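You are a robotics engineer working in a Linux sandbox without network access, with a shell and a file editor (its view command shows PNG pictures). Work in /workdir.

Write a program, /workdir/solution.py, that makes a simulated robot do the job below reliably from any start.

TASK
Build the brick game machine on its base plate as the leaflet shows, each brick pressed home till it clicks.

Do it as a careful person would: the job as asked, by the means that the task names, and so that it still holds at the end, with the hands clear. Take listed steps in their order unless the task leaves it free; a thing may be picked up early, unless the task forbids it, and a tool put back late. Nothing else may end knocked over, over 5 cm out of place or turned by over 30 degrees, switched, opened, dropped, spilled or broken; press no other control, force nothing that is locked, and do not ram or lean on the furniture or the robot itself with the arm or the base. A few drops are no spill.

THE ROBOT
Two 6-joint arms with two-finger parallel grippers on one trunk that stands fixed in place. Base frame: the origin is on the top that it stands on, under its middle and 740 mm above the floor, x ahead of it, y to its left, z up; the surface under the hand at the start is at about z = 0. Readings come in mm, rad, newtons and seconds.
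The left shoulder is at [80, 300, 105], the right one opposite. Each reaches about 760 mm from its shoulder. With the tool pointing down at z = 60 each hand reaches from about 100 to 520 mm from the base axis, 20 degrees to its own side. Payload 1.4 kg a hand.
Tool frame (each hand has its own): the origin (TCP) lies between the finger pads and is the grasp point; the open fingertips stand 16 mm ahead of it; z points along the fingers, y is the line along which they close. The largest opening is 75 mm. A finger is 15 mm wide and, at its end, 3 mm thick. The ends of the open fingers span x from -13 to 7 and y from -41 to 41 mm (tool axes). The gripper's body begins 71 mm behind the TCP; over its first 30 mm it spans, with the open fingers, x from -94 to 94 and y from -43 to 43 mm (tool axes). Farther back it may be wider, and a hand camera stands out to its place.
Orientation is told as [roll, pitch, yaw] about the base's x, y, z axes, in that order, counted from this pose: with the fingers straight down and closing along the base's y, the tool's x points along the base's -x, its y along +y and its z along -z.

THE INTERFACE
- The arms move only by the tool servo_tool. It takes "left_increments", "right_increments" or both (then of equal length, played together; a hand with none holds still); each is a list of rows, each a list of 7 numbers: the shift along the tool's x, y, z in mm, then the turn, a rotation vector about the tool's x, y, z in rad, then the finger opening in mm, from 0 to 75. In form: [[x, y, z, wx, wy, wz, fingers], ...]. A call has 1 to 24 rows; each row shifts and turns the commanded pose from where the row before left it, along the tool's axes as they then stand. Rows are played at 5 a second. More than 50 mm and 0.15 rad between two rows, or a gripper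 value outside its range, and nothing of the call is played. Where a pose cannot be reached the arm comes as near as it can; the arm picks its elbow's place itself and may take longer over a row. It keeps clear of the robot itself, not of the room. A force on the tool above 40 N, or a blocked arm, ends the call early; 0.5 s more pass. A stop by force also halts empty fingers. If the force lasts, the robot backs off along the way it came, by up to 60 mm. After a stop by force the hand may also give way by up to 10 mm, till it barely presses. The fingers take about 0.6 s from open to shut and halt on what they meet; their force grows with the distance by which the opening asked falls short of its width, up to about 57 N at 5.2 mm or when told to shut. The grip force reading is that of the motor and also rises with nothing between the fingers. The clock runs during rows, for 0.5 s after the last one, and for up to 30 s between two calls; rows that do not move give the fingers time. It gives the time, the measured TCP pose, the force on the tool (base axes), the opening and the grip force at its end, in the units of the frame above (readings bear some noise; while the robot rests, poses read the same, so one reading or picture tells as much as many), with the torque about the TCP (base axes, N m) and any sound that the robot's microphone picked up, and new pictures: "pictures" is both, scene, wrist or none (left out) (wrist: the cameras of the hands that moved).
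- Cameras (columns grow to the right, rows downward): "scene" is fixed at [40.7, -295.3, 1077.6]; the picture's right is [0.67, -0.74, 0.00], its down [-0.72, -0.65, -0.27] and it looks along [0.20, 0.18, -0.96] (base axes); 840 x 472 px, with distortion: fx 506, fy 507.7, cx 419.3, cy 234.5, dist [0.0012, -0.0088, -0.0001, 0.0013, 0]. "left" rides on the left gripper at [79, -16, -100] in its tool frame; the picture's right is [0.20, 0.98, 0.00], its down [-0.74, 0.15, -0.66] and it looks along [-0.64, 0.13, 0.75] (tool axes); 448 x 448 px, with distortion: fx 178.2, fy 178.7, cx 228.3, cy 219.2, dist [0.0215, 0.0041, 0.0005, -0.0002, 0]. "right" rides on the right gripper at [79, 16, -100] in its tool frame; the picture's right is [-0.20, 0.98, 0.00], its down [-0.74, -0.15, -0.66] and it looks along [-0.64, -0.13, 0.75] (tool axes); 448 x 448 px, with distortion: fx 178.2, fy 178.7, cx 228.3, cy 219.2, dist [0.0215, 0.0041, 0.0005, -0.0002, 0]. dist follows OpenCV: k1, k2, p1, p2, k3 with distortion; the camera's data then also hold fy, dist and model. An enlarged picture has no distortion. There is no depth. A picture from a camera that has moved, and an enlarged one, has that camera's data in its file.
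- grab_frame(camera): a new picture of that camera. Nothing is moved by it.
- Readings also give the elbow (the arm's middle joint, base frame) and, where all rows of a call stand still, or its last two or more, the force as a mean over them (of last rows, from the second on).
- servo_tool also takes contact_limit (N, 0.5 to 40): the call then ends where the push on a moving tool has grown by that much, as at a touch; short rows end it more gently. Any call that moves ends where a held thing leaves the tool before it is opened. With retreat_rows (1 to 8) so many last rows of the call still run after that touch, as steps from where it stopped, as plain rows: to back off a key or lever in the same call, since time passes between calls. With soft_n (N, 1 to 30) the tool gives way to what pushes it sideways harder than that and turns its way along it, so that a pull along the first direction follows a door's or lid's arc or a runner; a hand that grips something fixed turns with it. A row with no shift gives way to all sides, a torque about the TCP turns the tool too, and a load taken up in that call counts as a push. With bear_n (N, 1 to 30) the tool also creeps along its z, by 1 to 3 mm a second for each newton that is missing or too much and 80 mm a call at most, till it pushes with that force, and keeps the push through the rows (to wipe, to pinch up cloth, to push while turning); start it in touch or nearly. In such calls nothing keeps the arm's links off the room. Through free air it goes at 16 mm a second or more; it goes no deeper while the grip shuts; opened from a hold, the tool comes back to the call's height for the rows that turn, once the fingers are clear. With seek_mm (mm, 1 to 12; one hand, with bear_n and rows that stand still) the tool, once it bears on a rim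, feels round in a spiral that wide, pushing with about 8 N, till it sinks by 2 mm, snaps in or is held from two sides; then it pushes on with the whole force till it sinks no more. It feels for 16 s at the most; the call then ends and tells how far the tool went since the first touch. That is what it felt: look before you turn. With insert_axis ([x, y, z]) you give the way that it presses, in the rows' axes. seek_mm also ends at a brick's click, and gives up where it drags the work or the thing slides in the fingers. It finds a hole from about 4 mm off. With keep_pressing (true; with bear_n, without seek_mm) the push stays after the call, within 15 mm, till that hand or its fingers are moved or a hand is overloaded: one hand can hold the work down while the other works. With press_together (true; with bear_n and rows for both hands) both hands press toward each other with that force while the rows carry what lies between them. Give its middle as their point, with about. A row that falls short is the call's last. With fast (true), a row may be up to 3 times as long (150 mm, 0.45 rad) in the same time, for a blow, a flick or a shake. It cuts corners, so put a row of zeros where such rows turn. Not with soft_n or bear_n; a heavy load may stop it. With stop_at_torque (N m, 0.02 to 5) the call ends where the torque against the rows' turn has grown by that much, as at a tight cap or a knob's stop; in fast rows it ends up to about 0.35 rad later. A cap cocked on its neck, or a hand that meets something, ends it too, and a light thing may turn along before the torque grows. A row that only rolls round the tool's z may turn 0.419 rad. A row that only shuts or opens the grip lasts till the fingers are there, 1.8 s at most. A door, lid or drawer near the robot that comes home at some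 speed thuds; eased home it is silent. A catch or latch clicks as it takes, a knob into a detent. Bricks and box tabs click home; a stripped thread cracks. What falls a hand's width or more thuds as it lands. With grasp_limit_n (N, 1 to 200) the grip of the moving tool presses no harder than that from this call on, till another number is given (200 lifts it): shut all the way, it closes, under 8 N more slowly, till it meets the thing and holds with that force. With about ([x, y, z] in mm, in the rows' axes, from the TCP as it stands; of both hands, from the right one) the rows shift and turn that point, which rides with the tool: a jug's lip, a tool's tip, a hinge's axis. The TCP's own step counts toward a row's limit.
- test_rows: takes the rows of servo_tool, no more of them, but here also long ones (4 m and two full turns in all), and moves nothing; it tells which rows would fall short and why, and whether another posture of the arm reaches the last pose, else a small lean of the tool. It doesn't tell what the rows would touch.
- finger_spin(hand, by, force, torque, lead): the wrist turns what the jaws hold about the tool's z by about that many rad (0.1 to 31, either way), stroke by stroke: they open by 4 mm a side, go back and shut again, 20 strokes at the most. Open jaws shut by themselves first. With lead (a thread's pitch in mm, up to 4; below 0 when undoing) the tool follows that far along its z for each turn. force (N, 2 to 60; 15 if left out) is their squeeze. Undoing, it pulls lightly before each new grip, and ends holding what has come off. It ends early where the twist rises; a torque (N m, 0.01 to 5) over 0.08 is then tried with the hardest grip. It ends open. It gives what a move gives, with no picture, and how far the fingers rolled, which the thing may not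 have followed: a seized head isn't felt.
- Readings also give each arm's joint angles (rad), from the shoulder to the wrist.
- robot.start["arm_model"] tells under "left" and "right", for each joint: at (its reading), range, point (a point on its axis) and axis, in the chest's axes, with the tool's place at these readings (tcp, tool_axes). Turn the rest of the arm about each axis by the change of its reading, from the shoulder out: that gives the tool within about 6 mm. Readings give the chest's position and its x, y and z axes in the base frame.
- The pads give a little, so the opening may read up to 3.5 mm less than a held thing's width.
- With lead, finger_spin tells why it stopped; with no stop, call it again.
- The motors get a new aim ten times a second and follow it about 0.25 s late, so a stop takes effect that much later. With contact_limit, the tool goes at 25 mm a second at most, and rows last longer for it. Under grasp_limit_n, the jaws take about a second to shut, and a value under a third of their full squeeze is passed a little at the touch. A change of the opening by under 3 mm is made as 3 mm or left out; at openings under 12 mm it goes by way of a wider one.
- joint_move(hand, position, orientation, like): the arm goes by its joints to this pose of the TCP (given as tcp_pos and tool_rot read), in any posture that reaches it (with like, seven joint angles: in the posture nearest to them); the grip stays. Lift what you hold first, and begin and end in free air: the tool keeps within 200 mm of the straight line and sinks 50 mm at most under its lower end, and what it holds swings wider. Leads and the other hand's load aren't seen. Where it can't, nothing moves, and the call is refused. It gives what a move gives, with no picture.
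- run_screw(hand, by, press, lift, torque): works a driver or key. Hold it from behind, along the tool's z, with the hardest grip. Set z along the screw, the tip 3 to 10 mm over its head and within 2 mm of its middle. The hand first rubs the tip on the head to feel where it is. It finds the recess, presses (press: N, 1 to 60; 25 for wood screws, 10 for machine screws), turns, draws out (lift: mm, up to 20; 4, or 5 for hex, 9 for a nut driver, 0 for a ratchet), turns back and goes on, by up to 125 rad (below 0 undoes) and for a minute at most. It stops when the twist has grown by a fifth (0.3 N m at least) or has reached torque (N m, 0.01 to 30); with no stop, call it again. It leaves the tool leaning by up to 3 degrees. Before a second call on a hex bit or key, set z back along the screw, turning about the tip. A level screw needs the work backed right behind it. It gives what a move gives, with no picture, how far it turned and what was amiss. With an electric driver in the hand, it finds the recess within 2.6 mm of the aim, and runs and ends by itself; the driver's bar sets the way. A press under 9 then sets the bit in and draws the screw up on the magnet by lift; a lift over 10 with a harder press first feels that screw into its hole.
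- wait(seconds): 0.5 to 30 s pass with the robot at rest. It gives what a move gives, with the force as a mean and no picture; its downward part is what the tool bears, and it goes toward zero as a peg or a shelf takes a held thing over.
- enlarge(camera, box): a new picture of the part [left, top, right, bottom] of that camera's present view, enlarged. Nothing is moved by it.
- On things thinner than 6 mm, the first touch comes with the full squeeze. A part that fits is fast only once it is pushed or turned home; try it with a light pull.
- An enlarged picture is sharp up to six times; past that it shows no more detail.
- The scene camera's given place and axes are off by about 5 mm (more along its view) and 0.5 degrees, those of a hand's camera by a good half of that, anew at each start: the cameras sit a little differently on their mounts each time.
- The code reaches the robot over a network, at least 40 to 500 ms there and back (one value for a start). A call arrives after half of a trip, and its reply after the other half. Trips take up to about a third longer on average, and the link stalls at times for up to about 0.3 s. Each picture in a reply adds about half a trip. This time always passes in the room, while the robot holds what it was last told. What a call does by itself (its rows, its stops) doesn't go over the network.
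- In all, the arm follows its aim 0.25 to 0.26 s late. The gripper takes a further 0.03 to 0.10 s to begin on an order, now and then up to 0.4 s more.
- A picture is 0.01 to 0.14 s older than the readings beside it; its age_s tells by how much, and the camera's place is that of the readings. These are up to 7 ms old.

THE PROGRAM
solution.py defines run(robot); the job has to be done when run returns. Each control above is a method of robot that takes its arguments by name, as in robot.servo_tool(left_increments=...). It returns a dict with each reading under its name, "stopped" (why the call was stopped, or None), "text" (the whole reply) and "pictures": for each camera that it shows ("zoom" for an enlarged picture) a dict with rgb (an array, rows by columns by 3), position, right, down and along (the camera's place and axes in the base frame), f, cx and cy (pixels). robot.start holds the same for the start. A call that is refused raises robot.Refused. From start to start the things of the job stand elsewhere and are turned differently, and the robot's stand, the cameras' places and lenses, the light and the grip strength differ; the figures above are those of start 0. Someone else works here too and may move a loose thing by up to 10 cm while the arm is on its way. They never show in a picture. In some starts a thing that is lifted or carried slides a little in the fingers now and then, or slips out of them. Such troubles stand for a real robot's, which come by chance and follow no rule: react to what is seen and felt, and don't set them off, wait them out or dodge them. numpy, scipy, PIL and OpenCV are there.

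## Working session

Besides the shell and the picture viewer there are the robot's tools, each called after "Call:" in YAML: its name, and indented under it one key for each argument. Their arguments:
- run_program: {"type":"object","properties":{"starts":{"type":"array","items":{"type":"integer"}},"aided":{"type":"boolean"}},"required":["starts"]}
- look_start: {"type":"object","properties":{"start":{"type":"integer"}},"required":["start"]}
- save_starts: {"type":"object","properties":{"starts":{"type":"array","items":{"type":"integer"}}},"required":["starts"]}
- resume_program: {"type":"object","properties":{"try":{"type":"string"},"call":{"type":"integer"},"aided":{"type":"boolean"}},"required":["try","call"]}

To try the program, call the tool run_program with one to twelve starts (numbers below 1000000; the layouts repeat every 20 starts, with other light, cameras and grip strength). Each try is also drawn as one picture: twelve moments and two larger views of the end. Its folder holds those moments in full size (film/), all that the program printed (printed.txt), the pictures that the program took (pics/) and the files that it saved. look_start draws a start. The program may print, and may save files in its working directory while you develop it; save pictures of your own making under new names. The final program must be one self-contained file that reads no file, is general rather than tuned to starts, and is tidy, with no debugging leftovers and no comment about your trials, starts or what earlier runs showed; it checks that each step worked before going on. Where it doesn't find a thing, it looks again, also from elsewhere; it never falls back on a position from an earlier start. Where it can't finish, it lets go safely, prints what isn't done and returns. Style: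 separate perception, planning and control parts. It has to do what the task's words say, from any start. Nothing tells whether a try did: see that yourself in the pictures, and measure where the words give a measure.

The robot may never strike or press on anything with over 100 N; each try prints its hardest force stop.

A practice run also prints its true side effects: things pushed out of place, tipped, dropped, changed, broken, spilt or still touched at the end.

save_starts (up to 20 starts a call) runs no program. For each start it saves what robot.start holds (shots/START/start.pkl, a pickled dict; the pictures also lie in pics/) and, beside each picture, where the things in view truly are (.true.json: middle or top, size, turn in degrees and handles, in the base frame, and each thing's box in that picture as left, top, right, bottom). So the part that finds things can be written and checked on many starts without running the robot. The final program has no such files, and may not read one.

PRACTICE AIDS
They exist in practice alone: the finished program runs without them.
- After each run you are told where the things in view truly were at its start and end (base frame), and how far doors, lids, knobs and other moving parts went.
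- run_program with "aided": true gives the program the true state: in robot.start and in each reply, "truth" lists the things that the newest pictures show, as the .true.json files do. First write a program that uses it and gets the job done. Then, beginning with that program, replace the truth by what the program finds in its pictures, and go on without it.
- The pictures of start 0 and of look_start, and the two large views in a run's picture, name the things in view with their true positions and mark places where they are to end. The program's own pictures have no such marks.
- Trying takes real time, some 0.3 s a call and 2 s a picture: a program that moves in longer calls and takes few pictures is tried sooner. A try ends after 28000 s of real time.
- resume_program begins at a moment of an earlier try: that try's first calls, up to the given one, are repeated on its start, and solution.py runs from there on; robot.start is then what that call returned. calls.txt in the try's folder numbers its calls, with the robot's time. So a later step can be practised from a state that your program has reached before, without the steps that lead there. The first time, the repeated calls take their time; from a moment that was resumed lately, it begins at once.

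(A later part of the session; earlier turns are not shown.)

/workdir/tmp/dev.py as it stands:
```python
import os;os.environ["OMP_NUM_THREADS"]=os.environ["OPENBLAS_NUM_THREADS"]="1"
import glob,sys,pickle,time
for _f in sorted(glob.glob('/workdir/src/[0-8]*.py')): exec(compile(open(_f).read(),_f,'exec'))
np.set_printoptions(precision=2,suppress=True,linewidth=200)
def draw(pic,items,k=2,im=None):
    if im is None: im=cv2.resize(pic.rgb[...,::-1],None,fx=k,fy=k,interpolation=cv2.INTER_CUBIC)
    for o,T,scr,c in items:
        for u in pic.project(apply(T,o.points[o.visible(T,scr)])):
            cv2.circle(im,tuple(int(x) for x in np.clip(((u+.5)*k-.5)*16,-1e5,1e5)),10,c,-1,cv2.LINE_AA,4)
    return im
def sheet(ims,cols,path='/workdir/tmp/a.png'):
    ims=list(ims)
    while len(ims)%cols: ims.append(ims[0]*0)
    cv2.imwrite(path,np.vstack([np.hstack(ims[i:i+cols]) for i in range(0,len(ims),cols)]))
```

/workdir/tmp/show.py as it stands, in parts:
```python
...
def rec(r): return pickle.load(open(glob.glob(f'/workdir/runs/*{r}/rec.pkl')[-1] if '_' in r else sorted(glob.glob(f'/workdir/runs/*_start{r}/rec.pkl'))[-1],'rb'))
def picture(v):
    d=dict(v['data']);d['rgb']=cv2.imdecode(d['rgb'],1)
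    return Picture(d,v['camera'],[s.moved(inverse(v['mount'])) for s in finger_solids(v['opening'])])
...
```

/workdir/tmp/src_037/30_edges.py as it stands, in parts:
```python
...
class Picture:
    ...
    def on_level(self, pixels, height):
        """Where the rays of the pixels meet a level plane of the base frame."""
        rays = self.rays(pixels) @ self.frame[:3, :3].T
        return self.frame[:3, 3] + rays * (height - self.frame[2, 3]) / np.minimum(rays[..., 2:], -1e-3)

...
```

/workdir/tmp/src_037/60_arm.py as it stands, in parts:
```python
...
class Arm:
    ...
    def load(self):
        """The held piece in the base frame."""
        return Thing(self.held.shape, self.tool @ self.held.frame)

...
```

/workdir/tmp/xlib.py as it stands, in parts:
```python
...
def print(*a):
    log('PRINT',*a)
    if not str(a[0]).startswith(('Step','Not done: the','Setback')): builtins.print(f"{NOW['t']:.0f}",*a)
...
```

```bash
cd /workdir && cat tmp/lg.sh tmp/lp.sh; sh tmp/lp.sh 037_311 16 | cut -c1-170 | head -120
```

```text
# lg.sh RUN_START PART : log lines of that part
f=$(ls -d runs/${1%_*}*_start${1#*_} | tail -1)/dev.txt
awk -v p="#$2 " '/PICK/{on=index($0,p)>0} on' $f | sed -e 's/  */ /g' -e 's/\[ /[/g' -e 's/ miss//' | cut -c1-${3:-150}
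# lp.sh RUN_START PART : pick line + last landing look + pushes
sh tmp/lg.sh $1 $2 400 | awk '/ land /{l=$0;next} /found|grasp err|appro|PRINT Step/{next} {if(l!=""){print l;l=""} print}' | sed -e 's/^\[[0-9]* //' -e 's/ W \[[^]]*\]//' -e 's/ d-\?[0-9.]*$//' -e "s/ | \['/ /;s/', '/ /;s/'\]//" -e 's/PICK #[0-9]* [a-z0-9 ]*/PICK /' | cut -c1-${3:-110}
c1054 v302] PICK [374. -474. 21.] y24 t1 s0.93 right own 200 cost 3.2 facing 3 pitch -0.15 studs False skew 0.
c1074 v306] held 62.6 0.80 [0.07 0.1 1.21 -0.26 -0.28 0.03]
c1094 v313] land 0 [0.12 1.08 4.16 -0.05 -0.46 -0.18] 0.80 0.74 F [-3.2 -3.9 0.4] [-0.2 -0.5]
c1096 v314] push 3.5 [0.11 1.08 4.13 -0.02 -0.46 -0.18] 0.80 0.73 F [-1.5 -0.7 3.4] [-0.2 -0.6]
c1098 v315] push 9.0 [0.11 1.12 4.16 -0.02 -0.4 -0.22] 0.80 0.74 F [-1.7 -1.5 7.8] [-0.1 -0.7]
c1100 v316] push 12.0 [0.12 1.11 4.14 -0.04 -0.47 -0.16] 0.80 0.73 F [-2.7 -2.5 10.9] [-0. -0.7]
c1102 v317] push 15.0 [0.07 1.12 4.13 -0.04 -0.35 -0.23] 0.80 0.73 F [-2.5 -2.4 13.4] [0.1 -0.9]
c1104 v317] offset [0. -0.15] after [0.08 1.17]
c1113 v321] land 0 [-0.45 -0.11 5.71 -0.64 -0.49 0.08] 0.80 0.73 F [-4.2 -2.7 1.7] [-0. -0.9]
c1115 v322] push 3.5 [-0.45 -0.08 5.66 -0.61 -0.47 0.06] 0.80 0.74 F [-2.1 -0.6 3.3] [-0.1 -0.9]
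c1117 v323] push 9.0 [-0.44 0.2 5.25 -0.54 -0.38 0.02] 0.80 0.74 F [-1.7 -1.9 8. ] [-0. -1.]
c1119 v324] push 12.0 [-0.46 1.16 4.12 -0.14 -0.32 0.1 ] 0.80 0.73 F [-1.1 -1.5 10.9] [0. -1.]
c1121 v325] push 15.0 [-0.46 1.19 4.12 -0.13 -0.37 0.12] 0.80 0.73 F [-2.4 -2.1 14.9] [0. -1.1]
c1123 v326] push 18.0 [-0.45 1.26 4.1 -0.04 -0.3 0.17] 0.80 0.73 F [-3.5 -3.9 16.3] [0.1 -1.2]
c1125 v327] push 21.0 [-0.47 1.27 4.1 -0.05 -0.19 0.16] 0.80 0.74 F [-3.5 -1.8 20.4] [0.1 -1.3]
c1127 v328] push 24.0 [-0.49 1.34 4.06 0.06 -0.11 0.23] 0.80 0.75 F [-2.9 -1.3 23.4] [0.4 -1.7]
c1129 v329] push 27 [-0.5 1.33 4.04 0.06 -0.11 0.24] 0.80 0.74 F [-3.2 -1.6 27.1] [0.7 -2.1]
c1131 v329] offset [0. -0.15] after [-0.49 1.37]
c1133 v331] obser 0 [-0.61 1.43 7.33 -0.44 -0.44 0.17] 0.80 0.79 F [4.4 4.3 1.1] [-0.1 -0.7]
c1139 v333] land 0 [-0.06 0.67 4.87 -0.39 -0.2 -0.13] 0.80 0.74 F [-2.3 -1.1 2.8] [-0.1 -0.8]
c1141 v334] push 3.5 [-0. 0.72 4.76 -0.37 -0.25 -0.07] 0.80 0.74 F [-3.3 -2.3 2. ] [-0.1 -0.9]
c1143 v335] push 9.0 [0.03 1.23 4.12 -0.14 -0.16 -0.07] 0.80 0.73 F [-3.1 -3.1 7.4] [-0. -1.]
c1145 v336] push 12.0 [0. 1.24 4.11 -0.17 -0.24 -0.04] 0.80 0.74 F [-2.8 -2.3 11.2] [0. -1.1]
c1147 v337] push 15.0 [-0.02 1.26 4.09 -0.11 -0.08 -0.1 ] 0.80 0.73 F [-3.6 -1.9 14. ] [0. -1.1]
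c1149 v338] push 18.0 [0. 1.3 4.09 -0.06 -0.14 0.04] 0.80 0.73 F [-4.2 -3.5 15.4] [0.1 -1.2]
c1151 v339] push 21.0 [-0.02 1.31 4.08 -0.06 -0.09 0.03] 0.80 0.73 F [-3.1 -2.2 20. ] [0.1 -1.3]
c1153 v340] push 24.0 [0.02 1.31 4.08 -0.04 -0.07 0.01] 0.80 0.73 F [-2.8 -3.9 22.2] [0.4 -1.7]
c1155 v341] push 27 [-0. 1.32 4.12 -0.03 -0.02 -0.03] 0.80 0.74 F [-2.8 -3.4 24.2] [0.7 -2.1]
c1157 v341] offset [0. -0.15] after [-0.01 1.27]
c1168 v346] land 0 [-0.04 1.22 3.99 -0.16 -0.1 0.08] 0.80 0.74 F [-5.6 -4.4 -0.6] [0.1 -0.7]
c1169 v346] offset [0. -0.15] after [-0.01 1.27]
c1178 v350] land 0 [-0.07 0.3 5.16 -0.59 -0.06 -0.04] 0.80 0.74 F [-3.1 -2. 1.6] [-0.1 -0.9]
c1180 v351] push 3.5 [-0.11 1.22 4.02 -0.22 0.06 0.02] 0.80 0.73 F [-3.2 -2. 2.3] [-0.1 -0.9]
c1182 v352] push 9.0 [-0.06 1.24 4.03 -0.23 -0. 0.11] 0.80 0.73 F [-2.7 -3.1 8.4] [-0. -1.]
c1184 v353] push 12.0 [-0.05 1.21 3.99 -0.22 -0.06 0.11] 0.80 0.73 F [-4.4 -4.1 10.8] [0. -1.1]
c1186 v354] push 15.0 [-0.05 1.21 3.98 -0.22 -0.07 0.11] 0.80 0.73 F [-3. -3.8 13.4] [0.1 -1.2]
c1188 v355] push 18.0 [-0.06 1.22 4.03 -0.19 0.06 0.04] 0.80 0.73 F [-4.3 -4.7 16.6] [0.1 -1.2]
c1190 v356] push 21.0 [-0.04 1.23 4.04 -0.16 0.02 0.07] 0.80 0.73 F [-3.2 -3.8 19.2] [0.1 -1.3]
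c1193 v356] offset [0. -0.15] after [-0.04 1.23]
c1202 v360] land 0 [0.02 -0.21 5.69 -0.73 -0.14 0.05] 0.80 0.73 F [-3.6 -3.5 1.4] [-0.1 -0.8]
c1204 v361] push 3.5 [-0.09 1.08 3.98 -0.59 0.09 0.11] 0.80 0.73 F [-1.5 -0.5 3.1] [-0.1 -0.9]
c1206 v362] push 9.0 [-0.09 1.07 3.95 -0.58 0.04 0.15] 0.80 0.74 F [-1.2 -0.8 8. ] [-0.1 -1. ]
c1208 v363] push 12.0 [-0.05 1.1 3.98 -0.56 0.03 0.17] 0.80 0.73 F [-2.5 -1.5 11.4] [0. -1.1]
c1210 v364] push 15.0 [-0.08 1.1 3.97 -0.56 0.08 0.12] 0.80 0.73 F [-1. -2.7 15.2] [0.1 -1.2]
c1212 v365] push 18.0 [-0.03 1.1 3.95 -0.55 0. 0.16] 0.80 0.73 F [-3.2 -3.9 17. ] [0.1 -1.2]
c1214 v366] push 21.0 [-0.03 1.09 3.93 -0.57 0.03 0.14] 0.80 0.74 F [-3.3 -3.9 20.6] [0.1 -1.3]
c1216 v366] offset [0. -0.15] after [-0.02 1.13]
c1225 v370] land 0 [-0.43 -0.31 5.92 -0.65 -0.79 0.18] 0.80 0.74 F [-4.7 -3. 1.3] [0. -0.7]
c1227 v371] push 3.5 [-0.85 0.57 4.93 -0.46 -0.66 0.17] 0.80 0.74 F [0.3 0.6 4.5] [0.1 -0.8]
c1229 v372] push 9.0 [-0.45 0.93 4.28 -0.28 -0.7 0.2 ] 0.80 0.73 F [-0.3 -0.8 8.8] [0.1 -0.8]
c1231 v373] push 12.0 [-0.47 0.93 4.28 -0.31 -0.62 0.15] 0.80 0.74 F [-0.3 0.7 14. ] [0.1 -0.8]
c1233 v374] push 15.0 [-0.49 0.93 4.25 -0.31 -0.62 0.15] 0.80 0.73 F [0. -0.1 15.8] [0.2 -1. ]
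c1235 v375] push 18.0 [-0.48 0.94 4.26 -0.34 -0.55 0.13] 0.80 0.73 F [-1.6 -0.3 18.5] [0.2 -1.1]
c1237 v376] push 21.0 [-0.49 0.98 4.25 -0.35 -0.59 0.2 ] 0.80 0.73 F [-2. -1.5 21.6] [0.3 -1.2]
c1239 v377] push 24.0 [-0.52 0.99 4.24 -0.34 -0.58 0.18] 0.80 0.74 F [-1.3 -1.5 23.5] [0.7 -1.7]
c1241 v378] push 27 [-0.52 0.99 4.23 -0.31 -0.52 0.18] 0.80 0.74 F [-3.2 -0.8 24.5] [0.9 -1.9]
c1243 v378] offset [0. -0.3] after [-0.52 0.99]
c1254 v383] land 0 [-0.34 -0.39 5.98 -0.97 -0.75 -0.02] 0.80 0.74 F [-3.8 -3. 0. ] [-0.2 -0.9]
c1256 v384] push 3.5 [-0.36 -0.34 5.88 -0.9 -0.77 0. ] 0.80 0.74 F [-2.2 -0.6 3. ] [-0.1 -0.9]
c1258 v385] push 9.0 [-0.35 1.03 4.24 -0.35 -0.66 0.05] 0.80 0.73 F [-3.8 -2.7 6.2] [0. -0.9]
c1260 v386] push 12.0 [-0.41 1.04 4.21 -0.34 -0.59 0. ] 0.80 0.74 F [-0.9 -0.4 12.8] [-0. -1.]
c1262 v387] push 15.0 [-0.38 1.07 4.22 -0.35 -0.6 0.04] 0.80 0.74 F [-1.9 -1.1 14.4] [0.1 -1.2]
c1264 v388] push 18.0 [-0.4 1.07 4.21 -0.37 -0.56 0.02] 0.80 0.74 F [-4. -1.2 17.6] [0.1 -1.2]
c1266 v389] push 21.0 [-0.39 1.09 4.21 -0.37 -0.57 0.07] 0.80 0.73 F [-3.1 -2.1 20.6] [0.2 -1.3]
c1268 v390] push 24.0 [-0.41 1.09 4.2 -0.39 -0.51 0.01] 0.80 0.74 F [-2.3 -2.3 23. ] [0.5 -1.8]
c1270 v391] push 27 [-0.43 1.09 4.17 -0.37 -0.49 0.03] 0.80 0.73 F [-2.1 -0.9 26.1] [0.7 -2.2]
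c1272 v391] offset [0. -0.3] after [-0.42 1.12]
c1281 v395] land 0 [-0.34 -0.25 5.91 -0.98 -0.75 -0.1 ] 0.80 0.74 F [-5.7 -4.7 -0.5] [-0. -0.8]
c1283 v396] push 3.5 [-0.3 -0.17 5.84 -0.95 -0.76 -0.06] 0.80 0.72 F [-1. -0.7 2.5] [-0.1 -0.9]
c1285 v397] push 9.0 [-0.37 1.01 4.36 -0.52 -0.51 -0.17] 0.80 0.74 F [-3.1 -2.7 6.5] [0. -0.9]
c1287 v398] push 12.0 [-0.31 1.15 4.24 -0.47 -0.59 -0.09] 0.80 0.74 F [-3.4 -3.1 11.6] [0.1 -1.1]
c1289 v399] push 15.0 [-0.31 1.15 4.23 -0.46 -0.58 -0.06] 0.80 0.74 F [-3.5 -1.9 13.4] [0.1 -1.2]
c1291 v400] push 18.0 [-0.32 1.15 4.21 -0.46 -0.56 -0.07] 0.80 0.73 F [-3.4 -2.5 16.9] [0.1 -1.2]
c1293 v401] push 21.0 [-0.33 1.2 4.18 -0.33 -0.49 -0. ] 0.80 0.74 F [-4.1 -3.5 20.5] [0.1 -1.3]
c1295 v402] push 24.0 [-0.34 1.21 4.16 -0.32 -0.44 0.02] 0.80 0.73 F [-3.4 -2.3 23. ] [0.5 -1.8]
c1297 v403] push 27 [-0.37 1.24 4.19 -0.32 -0.33 -0.05] 0.80 0.74 F [-4.4 -3.6 24.4] [0.7 -2. ]
c1299 v403] offset [0. -0.3] after [-0.38 1.21]
c1301 v405] obser 0 [-1. 1.91 9.7 -0.92 -1.15 0.05] 0.80 0.79 F [6.5 5.4 2.7] [-0.1 -0.8]
c1313 v410] land 0 [0.08 -0.01 5.9 -0.83 -0.8 0.05] 0.80 0.75 F [-2. -1.1 2. ] [-0.3 -0.7]
c1315 v411] push 3.5 [0.17 1.06 4.18 -0.49 -0.53 -0.32] 0.80 0.73 F [-0.5 -0.4 2.3] [-0.3 -0.7]
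c1317 v412] push 9.0 [0.18 1.06 4.16 -0.46 -0.56 -0.3 ] 0.80 0.73 F [-2.6 -2.9 7.6] [-0.2 -0.8]
c1319 v413] push 12.0 [0.18 1.07 4.16 -0.47 -0.55 -0.28] 0.80 0.72 F [-2.3 -2.1 10.5] [-0.1 -0.9]
c1321 v414] push 15.0 [0.17 1.08 4.15 -0.47 -0.53 -0.28] 0.80 0.74 F [-3.6 -2.5 14.4] [-0.1 -1. ]
c1323 v415] push 18.0 [0.13 1.09 4.12 -0.5 -0.44 -0.36] 0.80 0.73 F [-3.2 -1.3 16.7] [-0.1 -1.1]
c1325 v416] push 21.0 [0.14 1.11 4.13 -0.46 -0.44 -0.31] 0.80 0.73 F [-3.4 -2.3 19.3] [-0.1 -1.1]
c1327 v417] push 24.0 [0.14 1.15 4.13 -0.46 -0.44 -0.26] 0.80 0.73 F [-1.9 -1.3 22.8] [0.3 -1.5]
c1329 v418] push 27 [0.12 1.15 4.1 -0.47 -0.4 -0.29] 0.80 0.73 F [1.6 0.6 27.7] [0.6 -1.9]
c1331 v418] offset [0. -0.3] after [0.13 1.19]
c1333 v420] obser 0 [-0. 1.36 9.59 -1.52 -0.98 -0.25] 0.80 0.79 F [5.8 4.3 3.2] [-0.3 -0.6]
c1343 v424] land 0 [0.14 0.81 4.63 -0.56 -0.58 -0.4 ] 0.80 0.74 F [0.1 -0.5 2.5] [-0.3 -0.7]
c1345 v425] push 3.5 [0.2 0.86 4.59 -0.52 -0.62 -0.35] 0.80 0.74 F [-1.8 -1.2 2.8] [-0.3 -0.8]
c1347 v426] push 9.0 [0.1 1.17 4.26 -0.45 -0.64 -0.32] 0.80 0.73 F [-0.5 0.6 8.2] [-0.2 -0.8]
c1349 v427] push 12.0 [0.08 1.17 4.22 -0.47 -0.53 -0.38] 0.80 0.73 F [-2.5 -0.9 11.8] [-0.2 -0.9]
c1351 v428] push 15.0 [0.1 1.19 4.24 -0.45 -0.62 -0.31] 0.80 0.73 F [-2.5 -1.7 13.3] [-0.1 -0.9]
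c1353 v429] push 18.0 [0.05 1.18 4.2 -0.47 -0.56 -0.36] 0.80 0.73 F [-4.5 -2.8 16.6] [-0.1 -1. ]
c1355 v430] push 21.0 [0.03 1.27 4.06 -0.61 -0.31 -0.23] 0.80 0.73 F [-1.2 -0.9 20.1] [-0.1 -1.2]
c1357 v431] push 24.0 [-0.01 1.3 3.98 -0.77 -0.17 -0.14] 0.80 0.74 F [-2.5 -0.6 23.9] [0.2 -1.6]
c1359 v432] push 27 [-0.05 1.32 3.92 -0.78 -0.12 -0.06] 0.80 0.74 F [2.5 2.5 29.6] [0.4 -1.8]
c1361 v432] offset [0. -0.3] after [-0.04 1.37]
c1376 v439] land 0 [-0.5 -0.53 6.15 -1.19 -0.68 0.29] 0.80 0.74 F [-4.6 -3.8 0.5] [-0.1 -0.9]
c1378 v440] push 3.5 [-0.48 -0.48 6.12 -1.19 -0.63 0.27] 0.80 0.74 F [-1.5 -1.4 2.8] [-0.1 -0.9]
c1380 v441] push 9.0 [-0.44 -0.13 5.61 -0.99 -0.67 0.31] 0.80 0.74 F [-1.7 -1.2 8.3] [0. -1.]
c1382 v442] push 12.0 [-0.45 1.02 4.25 -0.5 -0.55 0.33] 0.80 0.73 F [-1.8 -2.1 10.3] [-0. -1.1]
c1384 v443] push 15.0 [-0.48 0.99 4.22 -0.53 -0.54 0.34] 0.80 0.73 F [-1.5 -0.8 14.9] [0. -1.1]
c1386 v444] push 18.0 [-0.5 1.03 4.22 -0.53 -0.51 0.33] 0.80 0.73 F [-1. -1.5 16.9] [0. -1.2]
c1388 v445] push 21.0 [-0.53 1.04 4.21 -0.55 -0.43 0.33] 0.80 0.73 F [-0.8 -1.2 22.4] [0.1 -1.3]
c1390 v446] push 24.0 [-0.51 1.05 4.19 -0.53 -0.53 0.37] 0.80 0.73 F [-1.9 -1.2 22.6] [0.4 -1.7]
c1392 v447] push 27 [-0.61 1.09 3.99 -0.75 -0.17 0.46] 0.80 0.73 F [0. 0.7 26. ] [0.7 -2.1]
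c1397 v448] caugh 0 [-1.32 2.07 15.89 -2.27 -1.5 0.45] 0.80 0.80 F [4.8 3.1 0.6] [-0.1 -0.8]
c1397 v448] PRINT Setback: the yellow 2x4 brick does not go onto its studs
c1416 v449] allows True
c1416 v449] PICK [148. 2. 15.] y120 t1 s0.89 right own 26 cost 3.6 facing 3 pitch -0.15 studs False skew 0.00 
c1427 v452] held 62.6 0.80 [-0.04 0.18 -1.01 0.1 -0.08 0.07]
c1440 v456] land 0 [0.13 -0.07 4.4 -0.21 0.15 -0.12] 0.80 0.72 F [-1.4 -1.3 1.3] [-0.1 -0.7]
c1442 v457] push 3.5 [0.13 0.11 3.84 -0.11 0.21 -0.06] 0.80 0.73 F [0.7 0.4 3.2] [-0.2 -0.8]
c1444 v458] push 9.0 [0.14 -0.08 3.67 -0.16 0.26 -0.09] 0.80 0.73 F [-5.3 -4.2 5.7] [-0. -0.9]
c1446 v459] push 12.0 [0.17 -0.08 3.66 -0.15 0.25 -0.09] 0.80 0.73 F [-5.2 -3.4 9.4] [-0. -1.]
c1448 v460] push 15.0 [0.18 -0.08 3.63 -0.11 0.31 -0.13] 0.80 0.73 F [-5.2 -4.7 12.3] [0. -1.1]
c1452 v460] offset [-0.15 -0.15] after [0.25 0.3 ]
c1460 v464] land 0 [-0.14 0.44 4.3 -0.37 0.21 0.12] 0.80 0.73 F [-5.4 -4.5 -2.9] [0. -0.6]
```

```bash
cd /workdir && sh tmp/lg.sh 037_309 12 175 | grep -v found | cut -c1-175 | head -60
```

```text
[1033 c778 v230] PICK #12 white 1x2 plate [133. -134. 5.] y105 t1 s0.88 left own 31 cost 5.3 facing 1 pitch -0.30 studs True skew 0.00 None
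[1070 c808 v236] PRINT Setback: the fingers did not come into line with the white 1x2 plate
[1074 c812 v236] PICK #12 white 1x2 plate [136. -133. 12.] y102 t1 s0.88 left own 37 cost 6.6 facing 1 pitch -0.30 studs True skew 0.00 None
[1088 c826 v240] PRINT Setback: the white 1x2 plate was lost from sight
[1101 c834 v240] allows True
[1101 c834 v240] PICK #12 white 1x2 plate [133. -133. 10.] y104 t1 s0.88 left own 16 cost 9.1 facing 3 pitch -0.15 studs True skew 0.00 None
[1122 c852 v245] grasp err [0.78 0.62 1.42 -1.69 -0.53 -0.72] pulses 8 s0.53
[1126 c856 v246] held 24.6 0.63 [-0.55 -2.56 0.37 0.44 3.43 -1.13]
[1129 c858 v247] appro 0 [-1.76 0.5 30.86 1.16 -1.44 1.17] 0.65 0.68 F [-3.1 4.5 -2.8] W [328. -16.6 79.4] [1. 0.2] d0.0
[1135 c863 v248] land 0 [3.53 -1.6 6.1 0.16 -0.41 0.57] 0.66 0.62 F [-5.5 6.3 -1.8] W [326.6 -16.7 79.4] [0.7 0.1] d0.2
[1136 c865 v249] land 0 [1.25 1.49 7.54 -0.32 -0.16 0.7 ] 0.63 0.62 F [0.3 -0.2 1.3] W [326.6 -17.1 79.5] [0.7 0.2] d-0.1
[1138 c867 v250] land 0 [-0.44 -0.74 7.38 -0.8 0.21 0.78] 0.64 0.63 F [-2.2 1.7 -0.2] W [327.2 -16.4 79.5] [0.7 0.2] d0.3
[1140 c869 v251] land 0 [-0.04 0.15 7.39 -0.76 0.01 0.3 ] 0.65 0.63 F [-0.8 0.7 0.3] W [327.7 -17.2 79.5] [0.7 0.3] d0.4
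[1144 c873 v252] land 0 [-0.01 0.18 5.39 -0.12 0.05 0.29] 0.66 0.60 F [-6.1 8.5 -0.4] W [327.7 -17.1 79.1] [0.7 0.3] d0.3
[1146 c875 v253] push 3.5 [-0.01 0.12 5.36 0.19 0.12 0.27] 0.64 0.60 F [-6. 8. 1.6] W [327.6 -17.2 79. ] [0.7 0.4] d0.1
[1148 c877 v254] push 5.0 [0. -0.01 5.28 0.39 0.22 0.17] 0.65 0.61 F [-5.8 5.9 3.5] W [327.5 -17.2 78.7] [0.7 0.4] d0.1
[1150 c878 v254] HEARD pop | ['push', 'press']
[1150 c879 v255] push 7.0 [-0.07 0.87 4.39 0.54 -0.04 0.32] 0.62 0.54 F [-2.3 2.6 7.2] W [326.8 -17.8 78.4] [0.7 0.2] d0.0
[1156 c883 v255] offset [0. -0.3] after [-0.02 0.58]
[1156 c884 v256] land 0 [0.03 0.12 11.55 -0.51 -0. 0.36] 0.63 0.52 F [3.8 -3.6 -1. ] W [327.8 -17.3 80.1] [0.7 0.5] d-0.3
[1157 c886 v257] land 0 [0.01 0.22 4.75 0.35 -0.16 0.35] 0.62 0.52 F [-3.8 5.1 -2.2] W [327.1 -16.3 80. ] [0.7 0.2] d-0.3
[1159 c888 v258] land 0 [-0.02 -0.34 4.76 0.17 -0.17 0.42] 0.65 0.53 F [-0.6 -0.6 -0.5] W [327.3 -16.4 79.4] [0.7 0.1] d-0.1
[1162 c891 v259] land 0 [-0.03 -0.25 4.13 0.24 -0.06 0.28] 0.64 0.52 F [-6.3 7.9 0.2] W [327. -16.4 79. ] [0.7 -0. ] d-0.2
[1164 c893 v260] push 3.5 [-0.05 -0.32 4.17 0.36 0.01 0.21] 0.64 0.52 F [-4.3 4.4 3.5] W [326.9 -16.3 78.9] [0.7 -0. ] d-0.2
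[1166 c895 v261] push 5.0 [-0.07 -0.22 4.08 0.6 0.04 0.24] 0.66 0.53 F [-6.5 6.7 3.4] W [327. -16.4 78.9] [0.7 -0. ] d-0.2
[1168 c897 v262] push 7.0 [-0.07 0.02 3.78 0.7 -0.11 0.26] 0.65 0.53 F [-4. 4. 6.] W [326.9 -16.6 78.6] [0.7 -0.1] d-0.2
[1177 c905 v265] PRINT Setback: the model is not where it was
[1197 c920 v266] find_model
[1214 c928 v268] inspect_model
[1249 c941 v272] PICK #12 white 1x2 plate [149. -1. 10.] y31 t1 s0.68 right own 41 cost 5.6 facing 1 pitch -0.15 studs True skew 0.00 None
[1272 c955 v275] grasp err [-0.09 0.79 0.06 0.18 0.58 -0.73] pulses 2 s0.53
[1276 c959 v276] held 24.6 0.66 [0.05 0.68 -0.35 -1.24 0.92 0.24]
[1278 c961 v277] appro 19.0 [2.97 -6.17 29.92 -1.26 0.1 -0.38] 0.72 0.64 F [-7.2 -6.9 -5.4] W [330.6 -22.9 80. ] [0.4 -1. ] d0.0
[1283 c965 v278] land 0 [0.71 0.34 5.6 -0.35 0.3 -0.06] 0.61 0.51 F [-3.5 -3.4 -1.1] W [332.5 -25.6 80.7] [0.5 -0.7] d0.1
[1284 c967 v279] land 0 [-2. -0.01 3.56 0.49 0.39 -0.67] 0.59 0.50 F [3. 3.3 0.8] W [332.8 -25.5 80.2] [0.5 -0.7] d-0.2
[1286 c969 v280] land 0 [-0.11 0.03 4.99 -0.26 -0.79 0.36] 0.56 0.50 F [-0.2 -0.3 -1.3] W [333.3 -25.8 80.2] [0.5 -0.8] d0.0
[1288 c971 v281] land 0 [-0.33 0.05 -1.29 0.58 0.37 -0.13] 0.54 0.51 F [-3.7 -3.9 -0.3] W [333.4 -26.2 80.3] [0.5 -0.7] d-0.4
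[1290 c974 v283] obser 3.5 [-1.04 -0.16 -8.03 0.39 1.47 -0.22] 0.54 0.68 F [-1.1 -1.3 1.9] W [332.7 -25.4 79.9] [0.5 -0.9] d-0.4
[1290 c974 v283] push 0 [-1.04 -0.16 -8.03 0.39 1.47 -0.22] 0.54 0.68 F [-1.1 -1.3 1.9] W [332.7 -25.4 79.9] [0.5 -0.9] d-0.4
[1294 c978 v284] caugh 0 [-0.43 -0.24 -2.57 -0.33 0.6 -0.24] 0.55 0.69 F [4.2 4.1 -0.6] W [332.3 -25.2 80.5] [0.5 -0.8] d0.3
[1294 c978 v284] PRINT Setback: the model gave way
[1315 c993 v285] find_model
[1332 c1000 v287] inspect_model
[1386 c1019 v293] PRINT The black 2x4 plate is not in its place
[1386 c1019 v293] look_around
[1446 c1039 v299] search_table
[1528 c1084 v320] look_around
[1575 c1101 v326] search_table
[1664 c1150 v348] search_table
[1747 c1195 v368] search_table
[1830 c1243 v390] search_table
[1928 c1296 v414] search_table
[2017 c1344 v436] search_table
[2110 c1396 v460] search_table
[2193 c1441 v480] search_table
[2280 c1489 v502] search_table
[2366 c1535 v523] look_around
[2414 c1554 v529] search_table
[2496 c1601 v551] look_around
[2542 c1619 v557] look_around
```

```bash
cd /workdir && head -12 runs/037_start315/dev.txt | cut -c1-400;  sh tmp/lg.sh 037_315 15 175 | grep -v found | cut -c1-175 | head -50
```

```text
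[5 c5 v0] mount 0.55
[10 c9 v1] mount 0.59
[171 c94 v39] STOPPED stopped in row 23 (left hand): the force on the tool passed its limit at 40 N (the readings are from after the stop); the commanded pose is now the measured one ['the left forearm leant on something, up to 7 N', 'stops so far: 1, the hardest at 40 N', 'stopped in row 23 (left hand): the force on the tool passed its limit at 40 N (the readings are from after the stop); the com
[171 c94 v39] PRINT Setback: the left arm was stopped: stopped in row 23 (left hand): the force on the tool passed its limit at 40 N (the readings are from after the stop); the commanded pose is now the measured one
[176 c97 v40] mount 0.55
[182 c101 v41] mount 0.59
[357 c194 v80] board [ 220.5 -394.5] offsets [array([-34.82,   7.03,  -8.86,  84.94,  58.64,  -9.2 ]), array([ 52.71, -17.56,  -0.59, -57.86,  -4.04,   5.23])]
[357 c194 v80]    purple 2x4 brick [362. 399.  21.] y166 t0 s0.99
[357 c194 v80]    purple 2x4 plate [258. 381.  16.] y4 t0 s0.99
[357 c194 v80]    purple 2x4 brick [365. 301.  23.] y44 t1 s0.98
[357 c194 v80]    purple 2x4 brick [456.  -0.  18.] y122 t1 s0.98
[357 c194 v80]    purple 1x2 brick [ 305. -378.   18.] y31 t1 s0.94
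[1288 c1063 v317] PICK #15 purple 1x4 brick [244. -345. 21.] y84 t1 s0.90 right own 76 cost 7.7 facing 2 pitch -0.60 studs False skew 0.00 None
[1300 c1071 v319] grasp err [-1.12 -1.19 -0.43 0.17 -0.08 -0.16] pulses 0 s0.82
[1304 c1075 v320] held 14.6 0.73 [0.59 -0.14 -0.75 -0.05 0.2 0.15]
[1311 c1078 v321] appro 0 [8.72 -0.98 17.28 -1.57 -3.2 -1.17] 0.76 0.78 F [-6.6 -5.2 -5.1] W [368.4 57. 112.2] [-1.1 -0.5] d0.0
[1315 c1082 v322] land 0 [-1.14 0.01 8.79 -0.16 0.04 0.59] 0.80 0.74 F [2.6 1.6 3.5] W [368.5 55.3 111.8] [-0.8 -0.6] d-0.1
[1316 c1084 v323] land 0 [0.08 -0.13 3.51 -0.31 -0.2 0. ] 0.77 0.73 F [4. 1.9 1.6] W [367.3 54.4 111.7] [-1. -0.4] d-0.1
[1318 c1086 v324] land 0 [0.13 -0.2 4.66 0.13 -0.12 -0.03] 0.79 0.72 F [1.1 0.8 -0.7] W [368. 53.8 111.4] [-1. -0.8] d-0.0
[1321 c1090 v325] land 0 [0.08 -0.11 3.19 -0.07 -0.3 -0.06] 0.79 0.74 F [-5.6 -4.2 -0.3] W [367.8 54.1 111.8] [-1. -0.8] d-0.0
[1323 c1092 v326] push 3.5 [0.1 -0.11 3.18 -0.09 -0.28 -0.05] 0.77 0.73 F [-2.7 -1.5 2.5] W [367.8 54. 111.5] [-0.9 -0.7] d0.0
[1325 c1094 v327] push 9.0 [0.07 -0.14 3.04 -0.13 -0.28 -0.02] 0.76 0.74 F [-1.5 -2.3 8.7] W [368.2 53.1 110.5] [-0.6 -0.7] d-0.0
[1327 c1096 v328] push 12.0 [0.09 -0.13 2.73 -0.15 -0.29 -0.02] 0.76 0.73 F [-2.6 -1.3 11.5] W [368.4 52.5 109.9] [-0.3 -0.7] d0.0
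[1329 c1098 v329] push 15.0 [0.12 -0.12 0.1 -0.48 -0.37 -0.08] 0.75 0.74 F [-1.7 -1. 14.6] W [368.4 52.2 109.4] [-0.2 -0.7] d-0.2
[1330 c1100 v330] push 18.0 [0.15 -0.13 0.12 -0.49 -0.36 -0.09] 0.77 0.72 F [-4.6 -5. 16.4] W [367.7 52.1 109.2] [-0.1 -0.7] d-0.3
[1338 c1107 v330] SEATED purple 1x4 brick
[1350 c1116 v331] tip 4.0 F [-2.4 -1.6 4. ] [-1. 21.7 125.9]
[1352 c1117 v331] tip 9.0 F [-0.5 -1.1 9.4] [-1.5 20.7 124.6]
[1353 c1118 v331] tip 14.0 F [-1.1 -1.8 14.7] [-1.6 20. 124. ]
[1355 c1119 v331] tip 19.0 F [-2.5 -2.9 19.1] [-1.4 19.1 123.2]
[1356 c1120 v331] tip 24.0 F [-3.5 -4.3 22.3] [-0.5 17.4 117. ]
[1363 c1126 v331] FINGERTIP purple 1x4 brick [0. 24. 126.] False
[1374 c1136 v332] tip 4.0 F [-2.6 -5.4 2.6] [-16. 23.8 125.9]
[1376 c1137 v332] tip 9.0 F [-4.1 -5.7 7.6] [-16.1 22.9 124.8]
[1378 c1138 v332] tip 14.0 F [-5.9 -7.4 12.6] [-16.3 22.4 124. ]
[1379 c1139 v332] tip 19.0 F [-2.9 -5.6 19.5] [-15.8 21.8 123.5]
[1381 c1140 v332] tip 24.0 F [-2.6 -3.5 22.6] [-14.3 20.8 116.6]
[1388 c1146 v332] FINGERTIP purple 1x4 brick [-16. 24. 126.] False
[1400 c1157 v333] tip 4.0 F [-4. -5.2 3.3] [16. 23.7 126.2]
[1402 c1158 v333] tip 9.0 F [-1.3 -1. 10.5] [15.5 22.9 125.3]
[1403 c1159 v333] tip 14.0 F [-4.8 -6. 12.2] [16.3 22.5 124. ]
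[1405 c1160 v333] tip 19.0 F [-4.2 -5.4 19.7] [16.3 22. 123.6]
[1407 c1161 v333] tip 24.0 F [-3.8 -4.3 22.8] [17.5 20.7 117.3]
[1412 c1166 v333] FINGERTIP purple 1x4 brick [16. 24. 126.] False
[1424 c1176 v334] tip 4.0 F [-2.7 -2.3 4.4] [-0.2 -24.6 72.5]
[1426 c1177 v334] tip 9.0 F [-3. -3.2 9.6] [0.4 -24.3 72.1]
[1427 c1178 v334] tip 14.0 F [-4. -5.8 14.3] [0.8 -24.2 71.5]
[1429 c1179 v334] tip 19.0 F [-2.5 -3.9 20.6] [1. -24.6 70.9]
[1430 c1180 v334] tip 24.0 F [-2.1 -3.5 24.1] [2.8 -25.5 65.1]
[1437 c1186 v334] FINGERTIP black 2x4 plate [-0. -24. 74.] False
[1446 c1195 v335] tip 4.0 F [-1.6 -1.4 5.8] [-15.7 -23. 73.9]
[1448 c1196 v335] tip 9.0 F [-3. -2.1 9.6] [-15.6 -23.6 73.5]
[1450 c1197 v335] tip 14.0 F [-1.6 -2.6 15.7] [-15.1 -23.7 72.8]
[1451 c1198 v335] tip 19.0 F [-2.1 -2.3 21.7] [-14.7 -23.2 72.4]
[1453 c1199 v335] tip 24.0 F [-3.4 -3.3 24. ] [-13.2 -23.9 66.8]
[1458 c1204 v335] FINGERTIP black 2x4 plate [-16. -24. 74.] False
[1468 c1213 v336] tip 4.0 F [-2. -2.6 5.3] [16.5 -24.2 74.6]
[1470 c1214 v336] tip 9.0 F [-1.5 -3.3 10.1] [16.3 -24.7 74.3]
[1472 c1215 v336] tip 14.0 F [-5. -6. 13.9] [16.2 -24.9 73.7]
[1473 c1216 v336] tip 19.0 F [-3.5 -5.5 19.4] [15.8 -25.3 73.5]
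[1475 c1217 v336] tip 24.0 F [-2.8 -3.6 24.1] [16.5 -25.5 69.9]
[1479 c1221 v336] FINGERTIP black 2x4 plate [16. -24. 74.] False
```

```bash
cd /workdir && awk '/PICK #16/{on=1} on' runs/037_start315/dev.txt | grep -E "HEARD|FINGERTIP|PRINT|SEATED|PICK" | cut -c1-150 | head -50; grep -B7 -A3 -m1 "HEARD pop" runs/037_start315/dev.txt | sed 's/  */ /g' | cut -c1-150; grep -n "STOPPED" runs/037_start315/dev.txt | cut -c380-900; sed -n 90,96p runs/037_start315/calls.txt | cut -c1-300
```

```text
[1488 c1225 v337] PICK #16 yellow 2x4 brick [ 453. -234.   21.] y141 t1 s0.93 right own 204 cost 4.2 facing 3 pitch -0.45 studs False skew 0.00 None
[1634 c1384 v401] HEARD pop | ['push', 'press']
[1706 c1469 v435] SEATED yellow 2x4 brick
[1727 c1484 v436] HEARD click | ['press_with_fingertips', 'press']
[1734 c1490 v436] FINGERTIP yellow 2x4 brick [  0.   8. 126.] True
[1757 c1508 v437] FINGERTIP yellow 2x4 brick [-16.   8. 126.] False
[1778 c1525 v438] FINGERTIP yellow 2x4 brick [ 16.   8. 126.] False
[1803 c1545 v439] FINGERTIP purple 1x4 brick [  0.  24. 126.] False
[1826 c1564 v440] FINGERTIP purple 1x4 brick [-16.  24. 126.] False
[1850 c1583 v441] FINGERTIP purple 1x4 brick [ 16.  24. 126.] False
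[1850 c1583 v441] PRINT Step 10: the yellow 2x4 brick is on
[1859 c1587 v442] PICK #17 purple 2x4 plate [258. 381.  16.] y4 t0 s0.99 left own 104 cost 4.0 facing 1 pitch -0.30 studs False skew 0.00 None
[1912 c1635 v454] SEATED purple 2x4 plate
[1927 c1645 v455] HEARD click | ['press_with_fingertips', 'press']
[1936 c1652 v455] FINGERTIP purple 2x4 plate [  0.  16. 132.] True
[1936 c1652 v455] PRINT Step 11: the purple 2x4 plate is on
[1960 c1671 v456] FINGERTIP purple 2x4 plate [  0.  16. 132.] False
[1983 c1688 v457] FINGERTIP purple 2x4 plate [-16.  16. 132.] False
[2009 c1708 v458] FINGERTIP purple 2x4 plate [ 16.  16. 132.] False
[2030 c1725 v459] FINGERTIP red round brick [-24. -40.  94.] False
[2044 c1737 v460] HEARD click | ['press_with_fingertips', 'press']
[2051 c1743 v460] FINGERTIP white 1x2 plate [  8. -40.  81.] True
[2074 c1762 v461] FINGERTIP white 1x2 plate [ 24. -40.  81.] False
[2096 c1779 v462] FINGERTIP black 2x4 plate [ -0. -24.  74.] False
[2096 c1779 v462] FINGERTIP black 2x4 plate [-16. -24.  74.] False
[2118 c1795 v463] HEARD pop, pop, pop, click, pop | ['press_with_fingertips', 'swing']
[2124 c1800 v463] FINGERTIP black 2x4 plate [ 16. -24.  74.] True
[2173 c1819 v469] PRINT The black 2x4 plate is not in its place
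[2173 c1819 v469] PRINT The white 1x2 plate is not in its place
[2173 c1819 v469] PRINT The red round brick is not in its place
[2173 c1819 v469] PRINT The yellow 2x4 brick is not in its place
[3601 c2612 v832] PRINT LIMIT
[1623 c1371 v395] land 0 miss [ 1.47 -0.3 3.2 -0.14 -0.44 0.09] 0.80 0.65 F [0.5 0.4 0.9] W [349.4 51.3 112.6] [-0.5 -0.3] d-2.4
[1624 c1373 v396] land 0 miss [-0.67 -0.2 7.09 -0.44 -0.28 -0.19] 0.79 0.65 F [-0.6 0.5 0.8] W [349.2 53.1 112. ] [-0.7 -0.2] d-2.3
[1625 c1375 v397] land 0 miss [-0.19 0.08 7.04 -0.36 -0.46 -0.26] 0.78 0.67 F [-0.9 -1.8 -1.1] W [349.4 52.9 112. ] [-0.6 -0.2] d-2.3
[1627 c1377 v398] land 0 miss [-0.13 -0.21 2.93 -0.06 -0.08 -0.25] 0.80 0.64 F [-4.4 -6.6 -1.3] W [349.5 52.8 112.2] [-0.5 -0.1] d-2.4
[1629 c1379 v399] push 3.5 miss [-0.08 -0.2 2.94 -0.07 -0.04 -0.3 ] 0.80 0.64 F [-5.6 -8.2 2.2] W [348.9 52.8 111.7] [-0.4 -0.2] d-2.3
[1630 c1381 v400] push 9.0 miss [-0.04 -0.19 3.02 -0.03 0.01 -0.19] 0.80 0.65 F [-5.6 -9.6 6.5] W [348.6 52.7 111. ] [-0.3 -0.3] d-2.4
[1632 c1383 v401] push 12.0 miss [-0.02 -0.19 3.14 0.09 0.17 -0.24] 0.80 0.65 F [-6.5 -7.4 10.4] W [348.4 52.7 110.6] [-0.2 -0.4] d-2.4
[1634 c1384 v401] HEARD pop | ['push', 'press']
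[1634 c1385 v402] push 15.0 miss [-0.01 -0.21 3.24 0.27 0.4 -0.24] 0.80 0.66 F [-5. -7.2 13.6] W [347.8 53.2 110.5] [-0.2 -0.5] d-2.4
[1639 c1389 v402] offset [ 0. -0.15] after [0.2 1.33]
[1639 c1390 v403] land 0 miss [ 0.36 1.31 7.79 0.13 0.08 -0.33] 0.79 0.65 F [ 2.1 1.9 -2.2] W [349.6 52.8 112.3] [-0.7 -0.1] d-0.5
fter the stop); the commanded pose is now the measured one']
90 162.6 s servo_tool
91 162.7 s enlarge
92 165.9 s servo_tool
93 166.0 s enlarge
94 171.1 s servo_tool
95 171.8 s joint_move
96 176.4 s servo_tool
```

View /workdir/runs/037_start315/film.png

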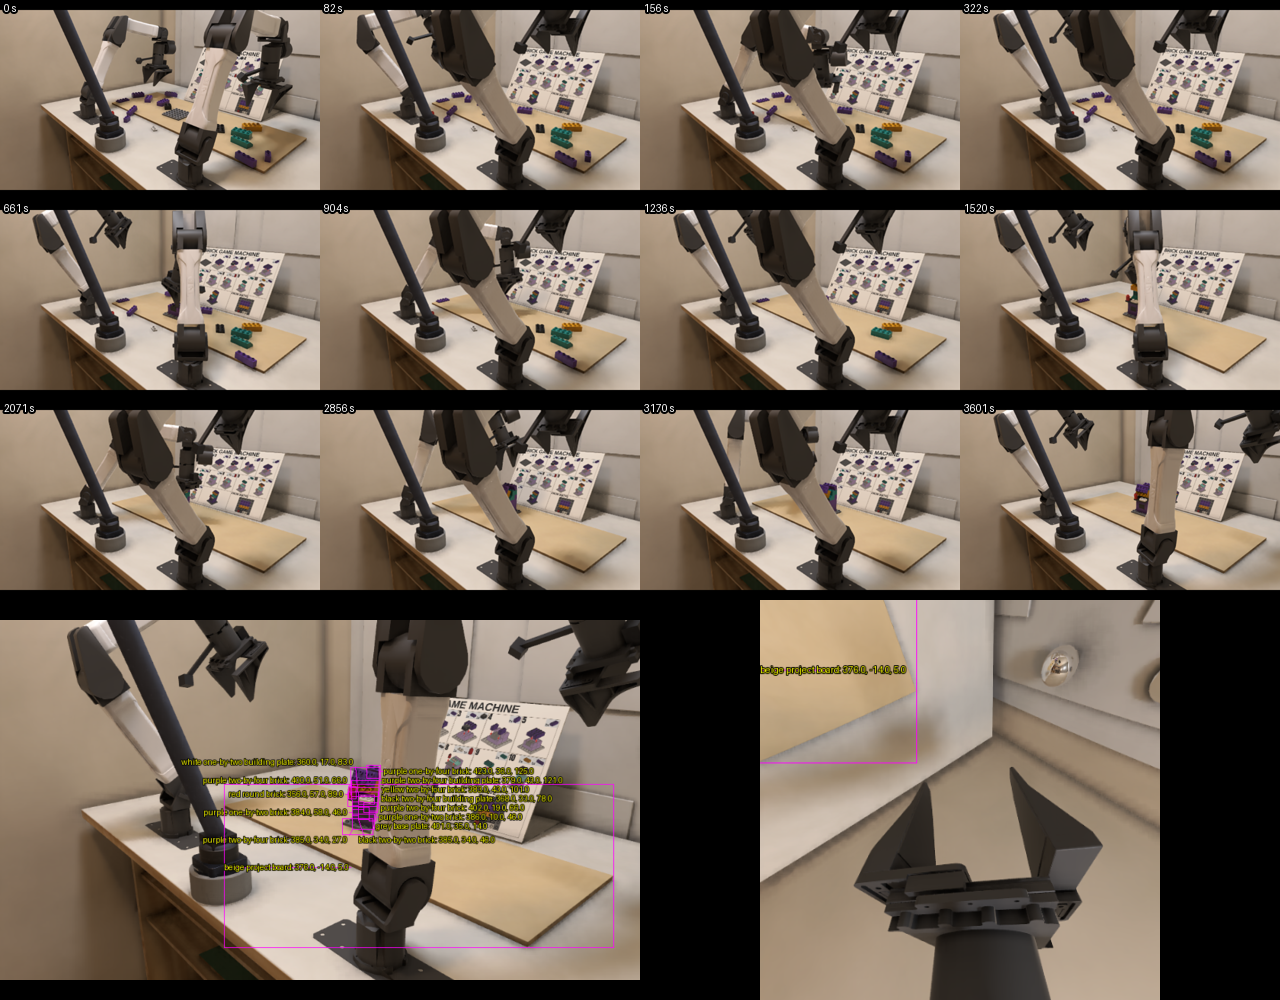

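```bash
cd /workdir && cat tmp/show.py | head -30; python3 tmp/show.py 315:37r 315:38r 315:39r 315:402 315:460 315:463
```

```text
exec(open('/workdir/tmp/dev.py').read())
KN={k.name:k for k in KIT}
def rec(r): return pickle.load(open(glob.glob(f'/workdir/runs/*{r}/rec.pkl')[-1] if '_' in r else sorted(glob.glob(f'/workdir/runs/*_start{r}/rec.pkl'))[-1],'rb'))
def picture(v):
    d=dict(v['data']);d['rgb']=cv2.imdecode(d['rgb'],1)
    return Picture(d,v['camera'],[s.moved(inverse(v['mount'])) for s in finger_solids(v['opening'])])
def shape_of(f): return piece_shape(KN[f[1]]) if f[1] in KN else model_shape(LEAFLET[:f[2]])
if __name__=='__main__':
    ims=[];k=1.5 if len(sys.argv)<4 else 1 if len(sys.argv)<6 else .7
    for a in sys.argv[1:]:
        r,i=a.split(':');R=rec(r);raw=i.endswith('r');i=int(i.rstrip('r'));p=picture(R['views'][i]);I=inverse(p.frame)
        F={f[1]:f for f in sorted(R['fits'],key=lambda f:f[6]) if f[0]==i and not raw}
        ims.append(draw(p,[(shape_of(f).outline,I@f[5],p.screens+[Solid(x).moved(I) for x in f[7]],(0,255,0) if f[1] in KN else (0,0,255)) for f in F.values()],k))
    sheet(ims,min(3 if k>.9 else 4,len(ims)))
```

View /workdir/tmp/a.png

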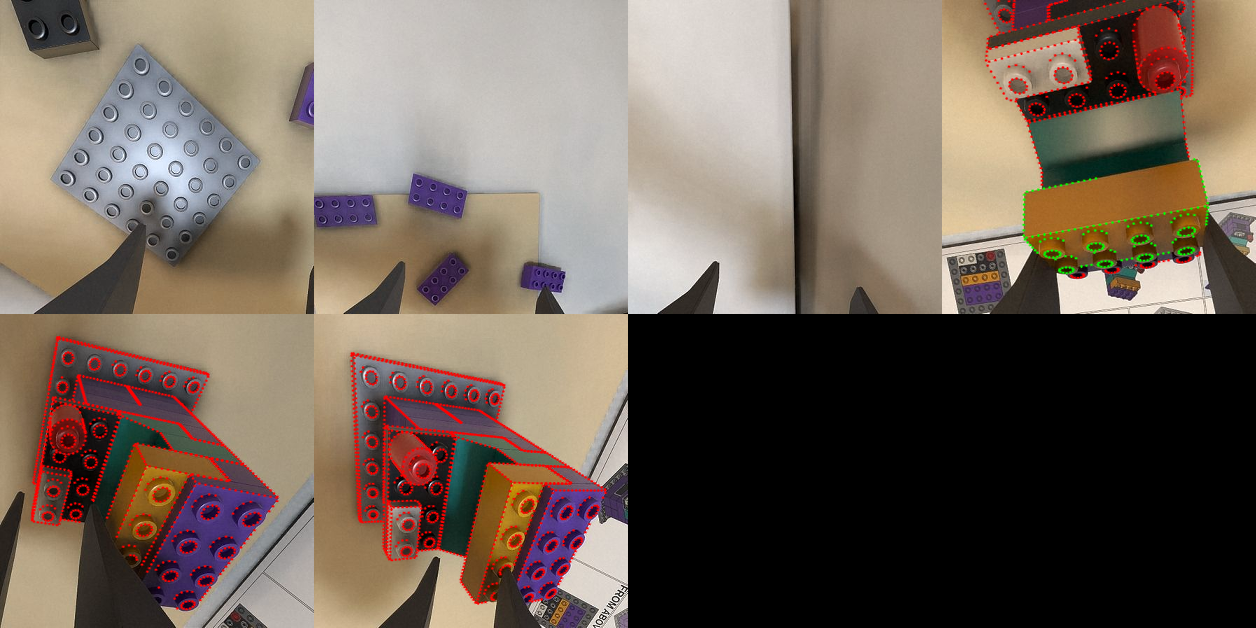

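```bash
cd /workdir && cat > tmp/t70.py <<'E'
import sys;sys.argv=sys.argv[:1]
exec(open('/workdir/tmp/show.py').read().split("if __name__")[0])
R=rec('315')
for i in (37,38,39,40,78,79,80):
    v=R['views'][i];print(i,v['hand'],v['q'].round(2),v['camera'][:3,3].round(),v['board'],v['model'] and v['model'][0][:3,3].round())
p=picture(R['views'][39]);print(p.size,p.on_level([[243,20],[243,220],[245,430]],0).round())
p=picture(R['views'][38]);print(p.on_level([[320,275]],9).round())
for r in sorted(glob.glob('runs/03[47]_start*/rec.pkl')):
    R=pickle.load(open(r,'rb'));B=[]
    for v in R['views']:
        if v['board'] is not None and (not B or (B[-1]!=v['board']).any()):B.append(v['board'])
    print(r[5:17],B)
E
python3 tmp/t70.py
```

```text
37 left [ 1.05  0.46  1.32  1.22  1.82 -1.47] [365.  40. 233.] None None
38 left [ 0.36 -0.01  1.54  1.43  2.   -1.4 ] [325. 355. 359.] [ 220.5 -145.5] [344.  57.   9.]
39 left [-1.15 -0.1   1.74  1.24  1.74 -1.35] [ 23. 555. 294.] [ 220.5 -145.5] [344.  57.   9.]
40 left [0.17 0.16 1.7  1.19 1.51 0.13] [248. 245. 212.] [ 220.5 -145.5] [344.  57.   9.]
78 right [-0.78 -0.5   1.89  1.31  1.62  0.83] [ 218. -306.  278.] [ 226.5 -391.5] [343.  57.   9.]
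79 right [-0.39 -0.52  1.71  1.42  1.81  1.59] [ 282. -264.  353.] [ 226.5 -391.5] [343.  57.   9.]
80 right [0.02 0.07 1.2  1.3  2.01 1.09] [ 377. -196.  324.] [ 226.5 -391.5] [343.  57.   9.]
[448 448] [[-69. 633.   0.]
 [ 27. 637.   0.]
 [196. 646.   0.]]
[[501. 416.   9.]]
034_start260 [array([ 223.5, -616.5]), array([ 217.5, -613.5])]
034_start263 [array([ 235.5, -403.5])]
034_start264 [array([ 238.5, -604.5]), array([ 238.5, -607.5])]
034_start265 [array([ 190.5, -316.5]), array([ 187.5, -316.5])]
034_start270 [array([ 223.5, -523.5]), array([ 220.5, -529.5])]
034_start276 [array([ 193.5, -421.5]), array([ 289.5, -421.5])]
034_start277 [array([ 223.5, -610.5])]
034_start279 [array([ 223.5, -418.5])]
037_start301 [array([ 223.5, -619.5]), array([ 223.5, -622.5])]
037_start302 [array([ 232.5, -514.5]), array([ 229.5, -514.5])]
037_start303 [array([ 235.5, -403.5])]
037_start304 [array([ 235.5, -601.5]), array([ 235.5, -607.5])]
037_start308 [array([ 223.5, -520.5])]
037_start309 [array([ 223.5, -466.5]), array([ 220.5, -466.5])]
037_start311 [array([ 217.5, -520.5]), array([ 214.5, -520.5])]
037_start312 [array([ 223.5, -505.5]), array([ 220.5, -505.5])]
037_start314 [array([ 226.5, -622.5]), array([ 226.5, -625.5])]
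037_start315 [array([ 220.5, -145.5]), array([ 226.5, -391.5]), array([ 220.5, -394.5])]
037_start316 [array([ 178.5, -466.5])]
037_start319 [array([ 223.5, -418.5])]
```

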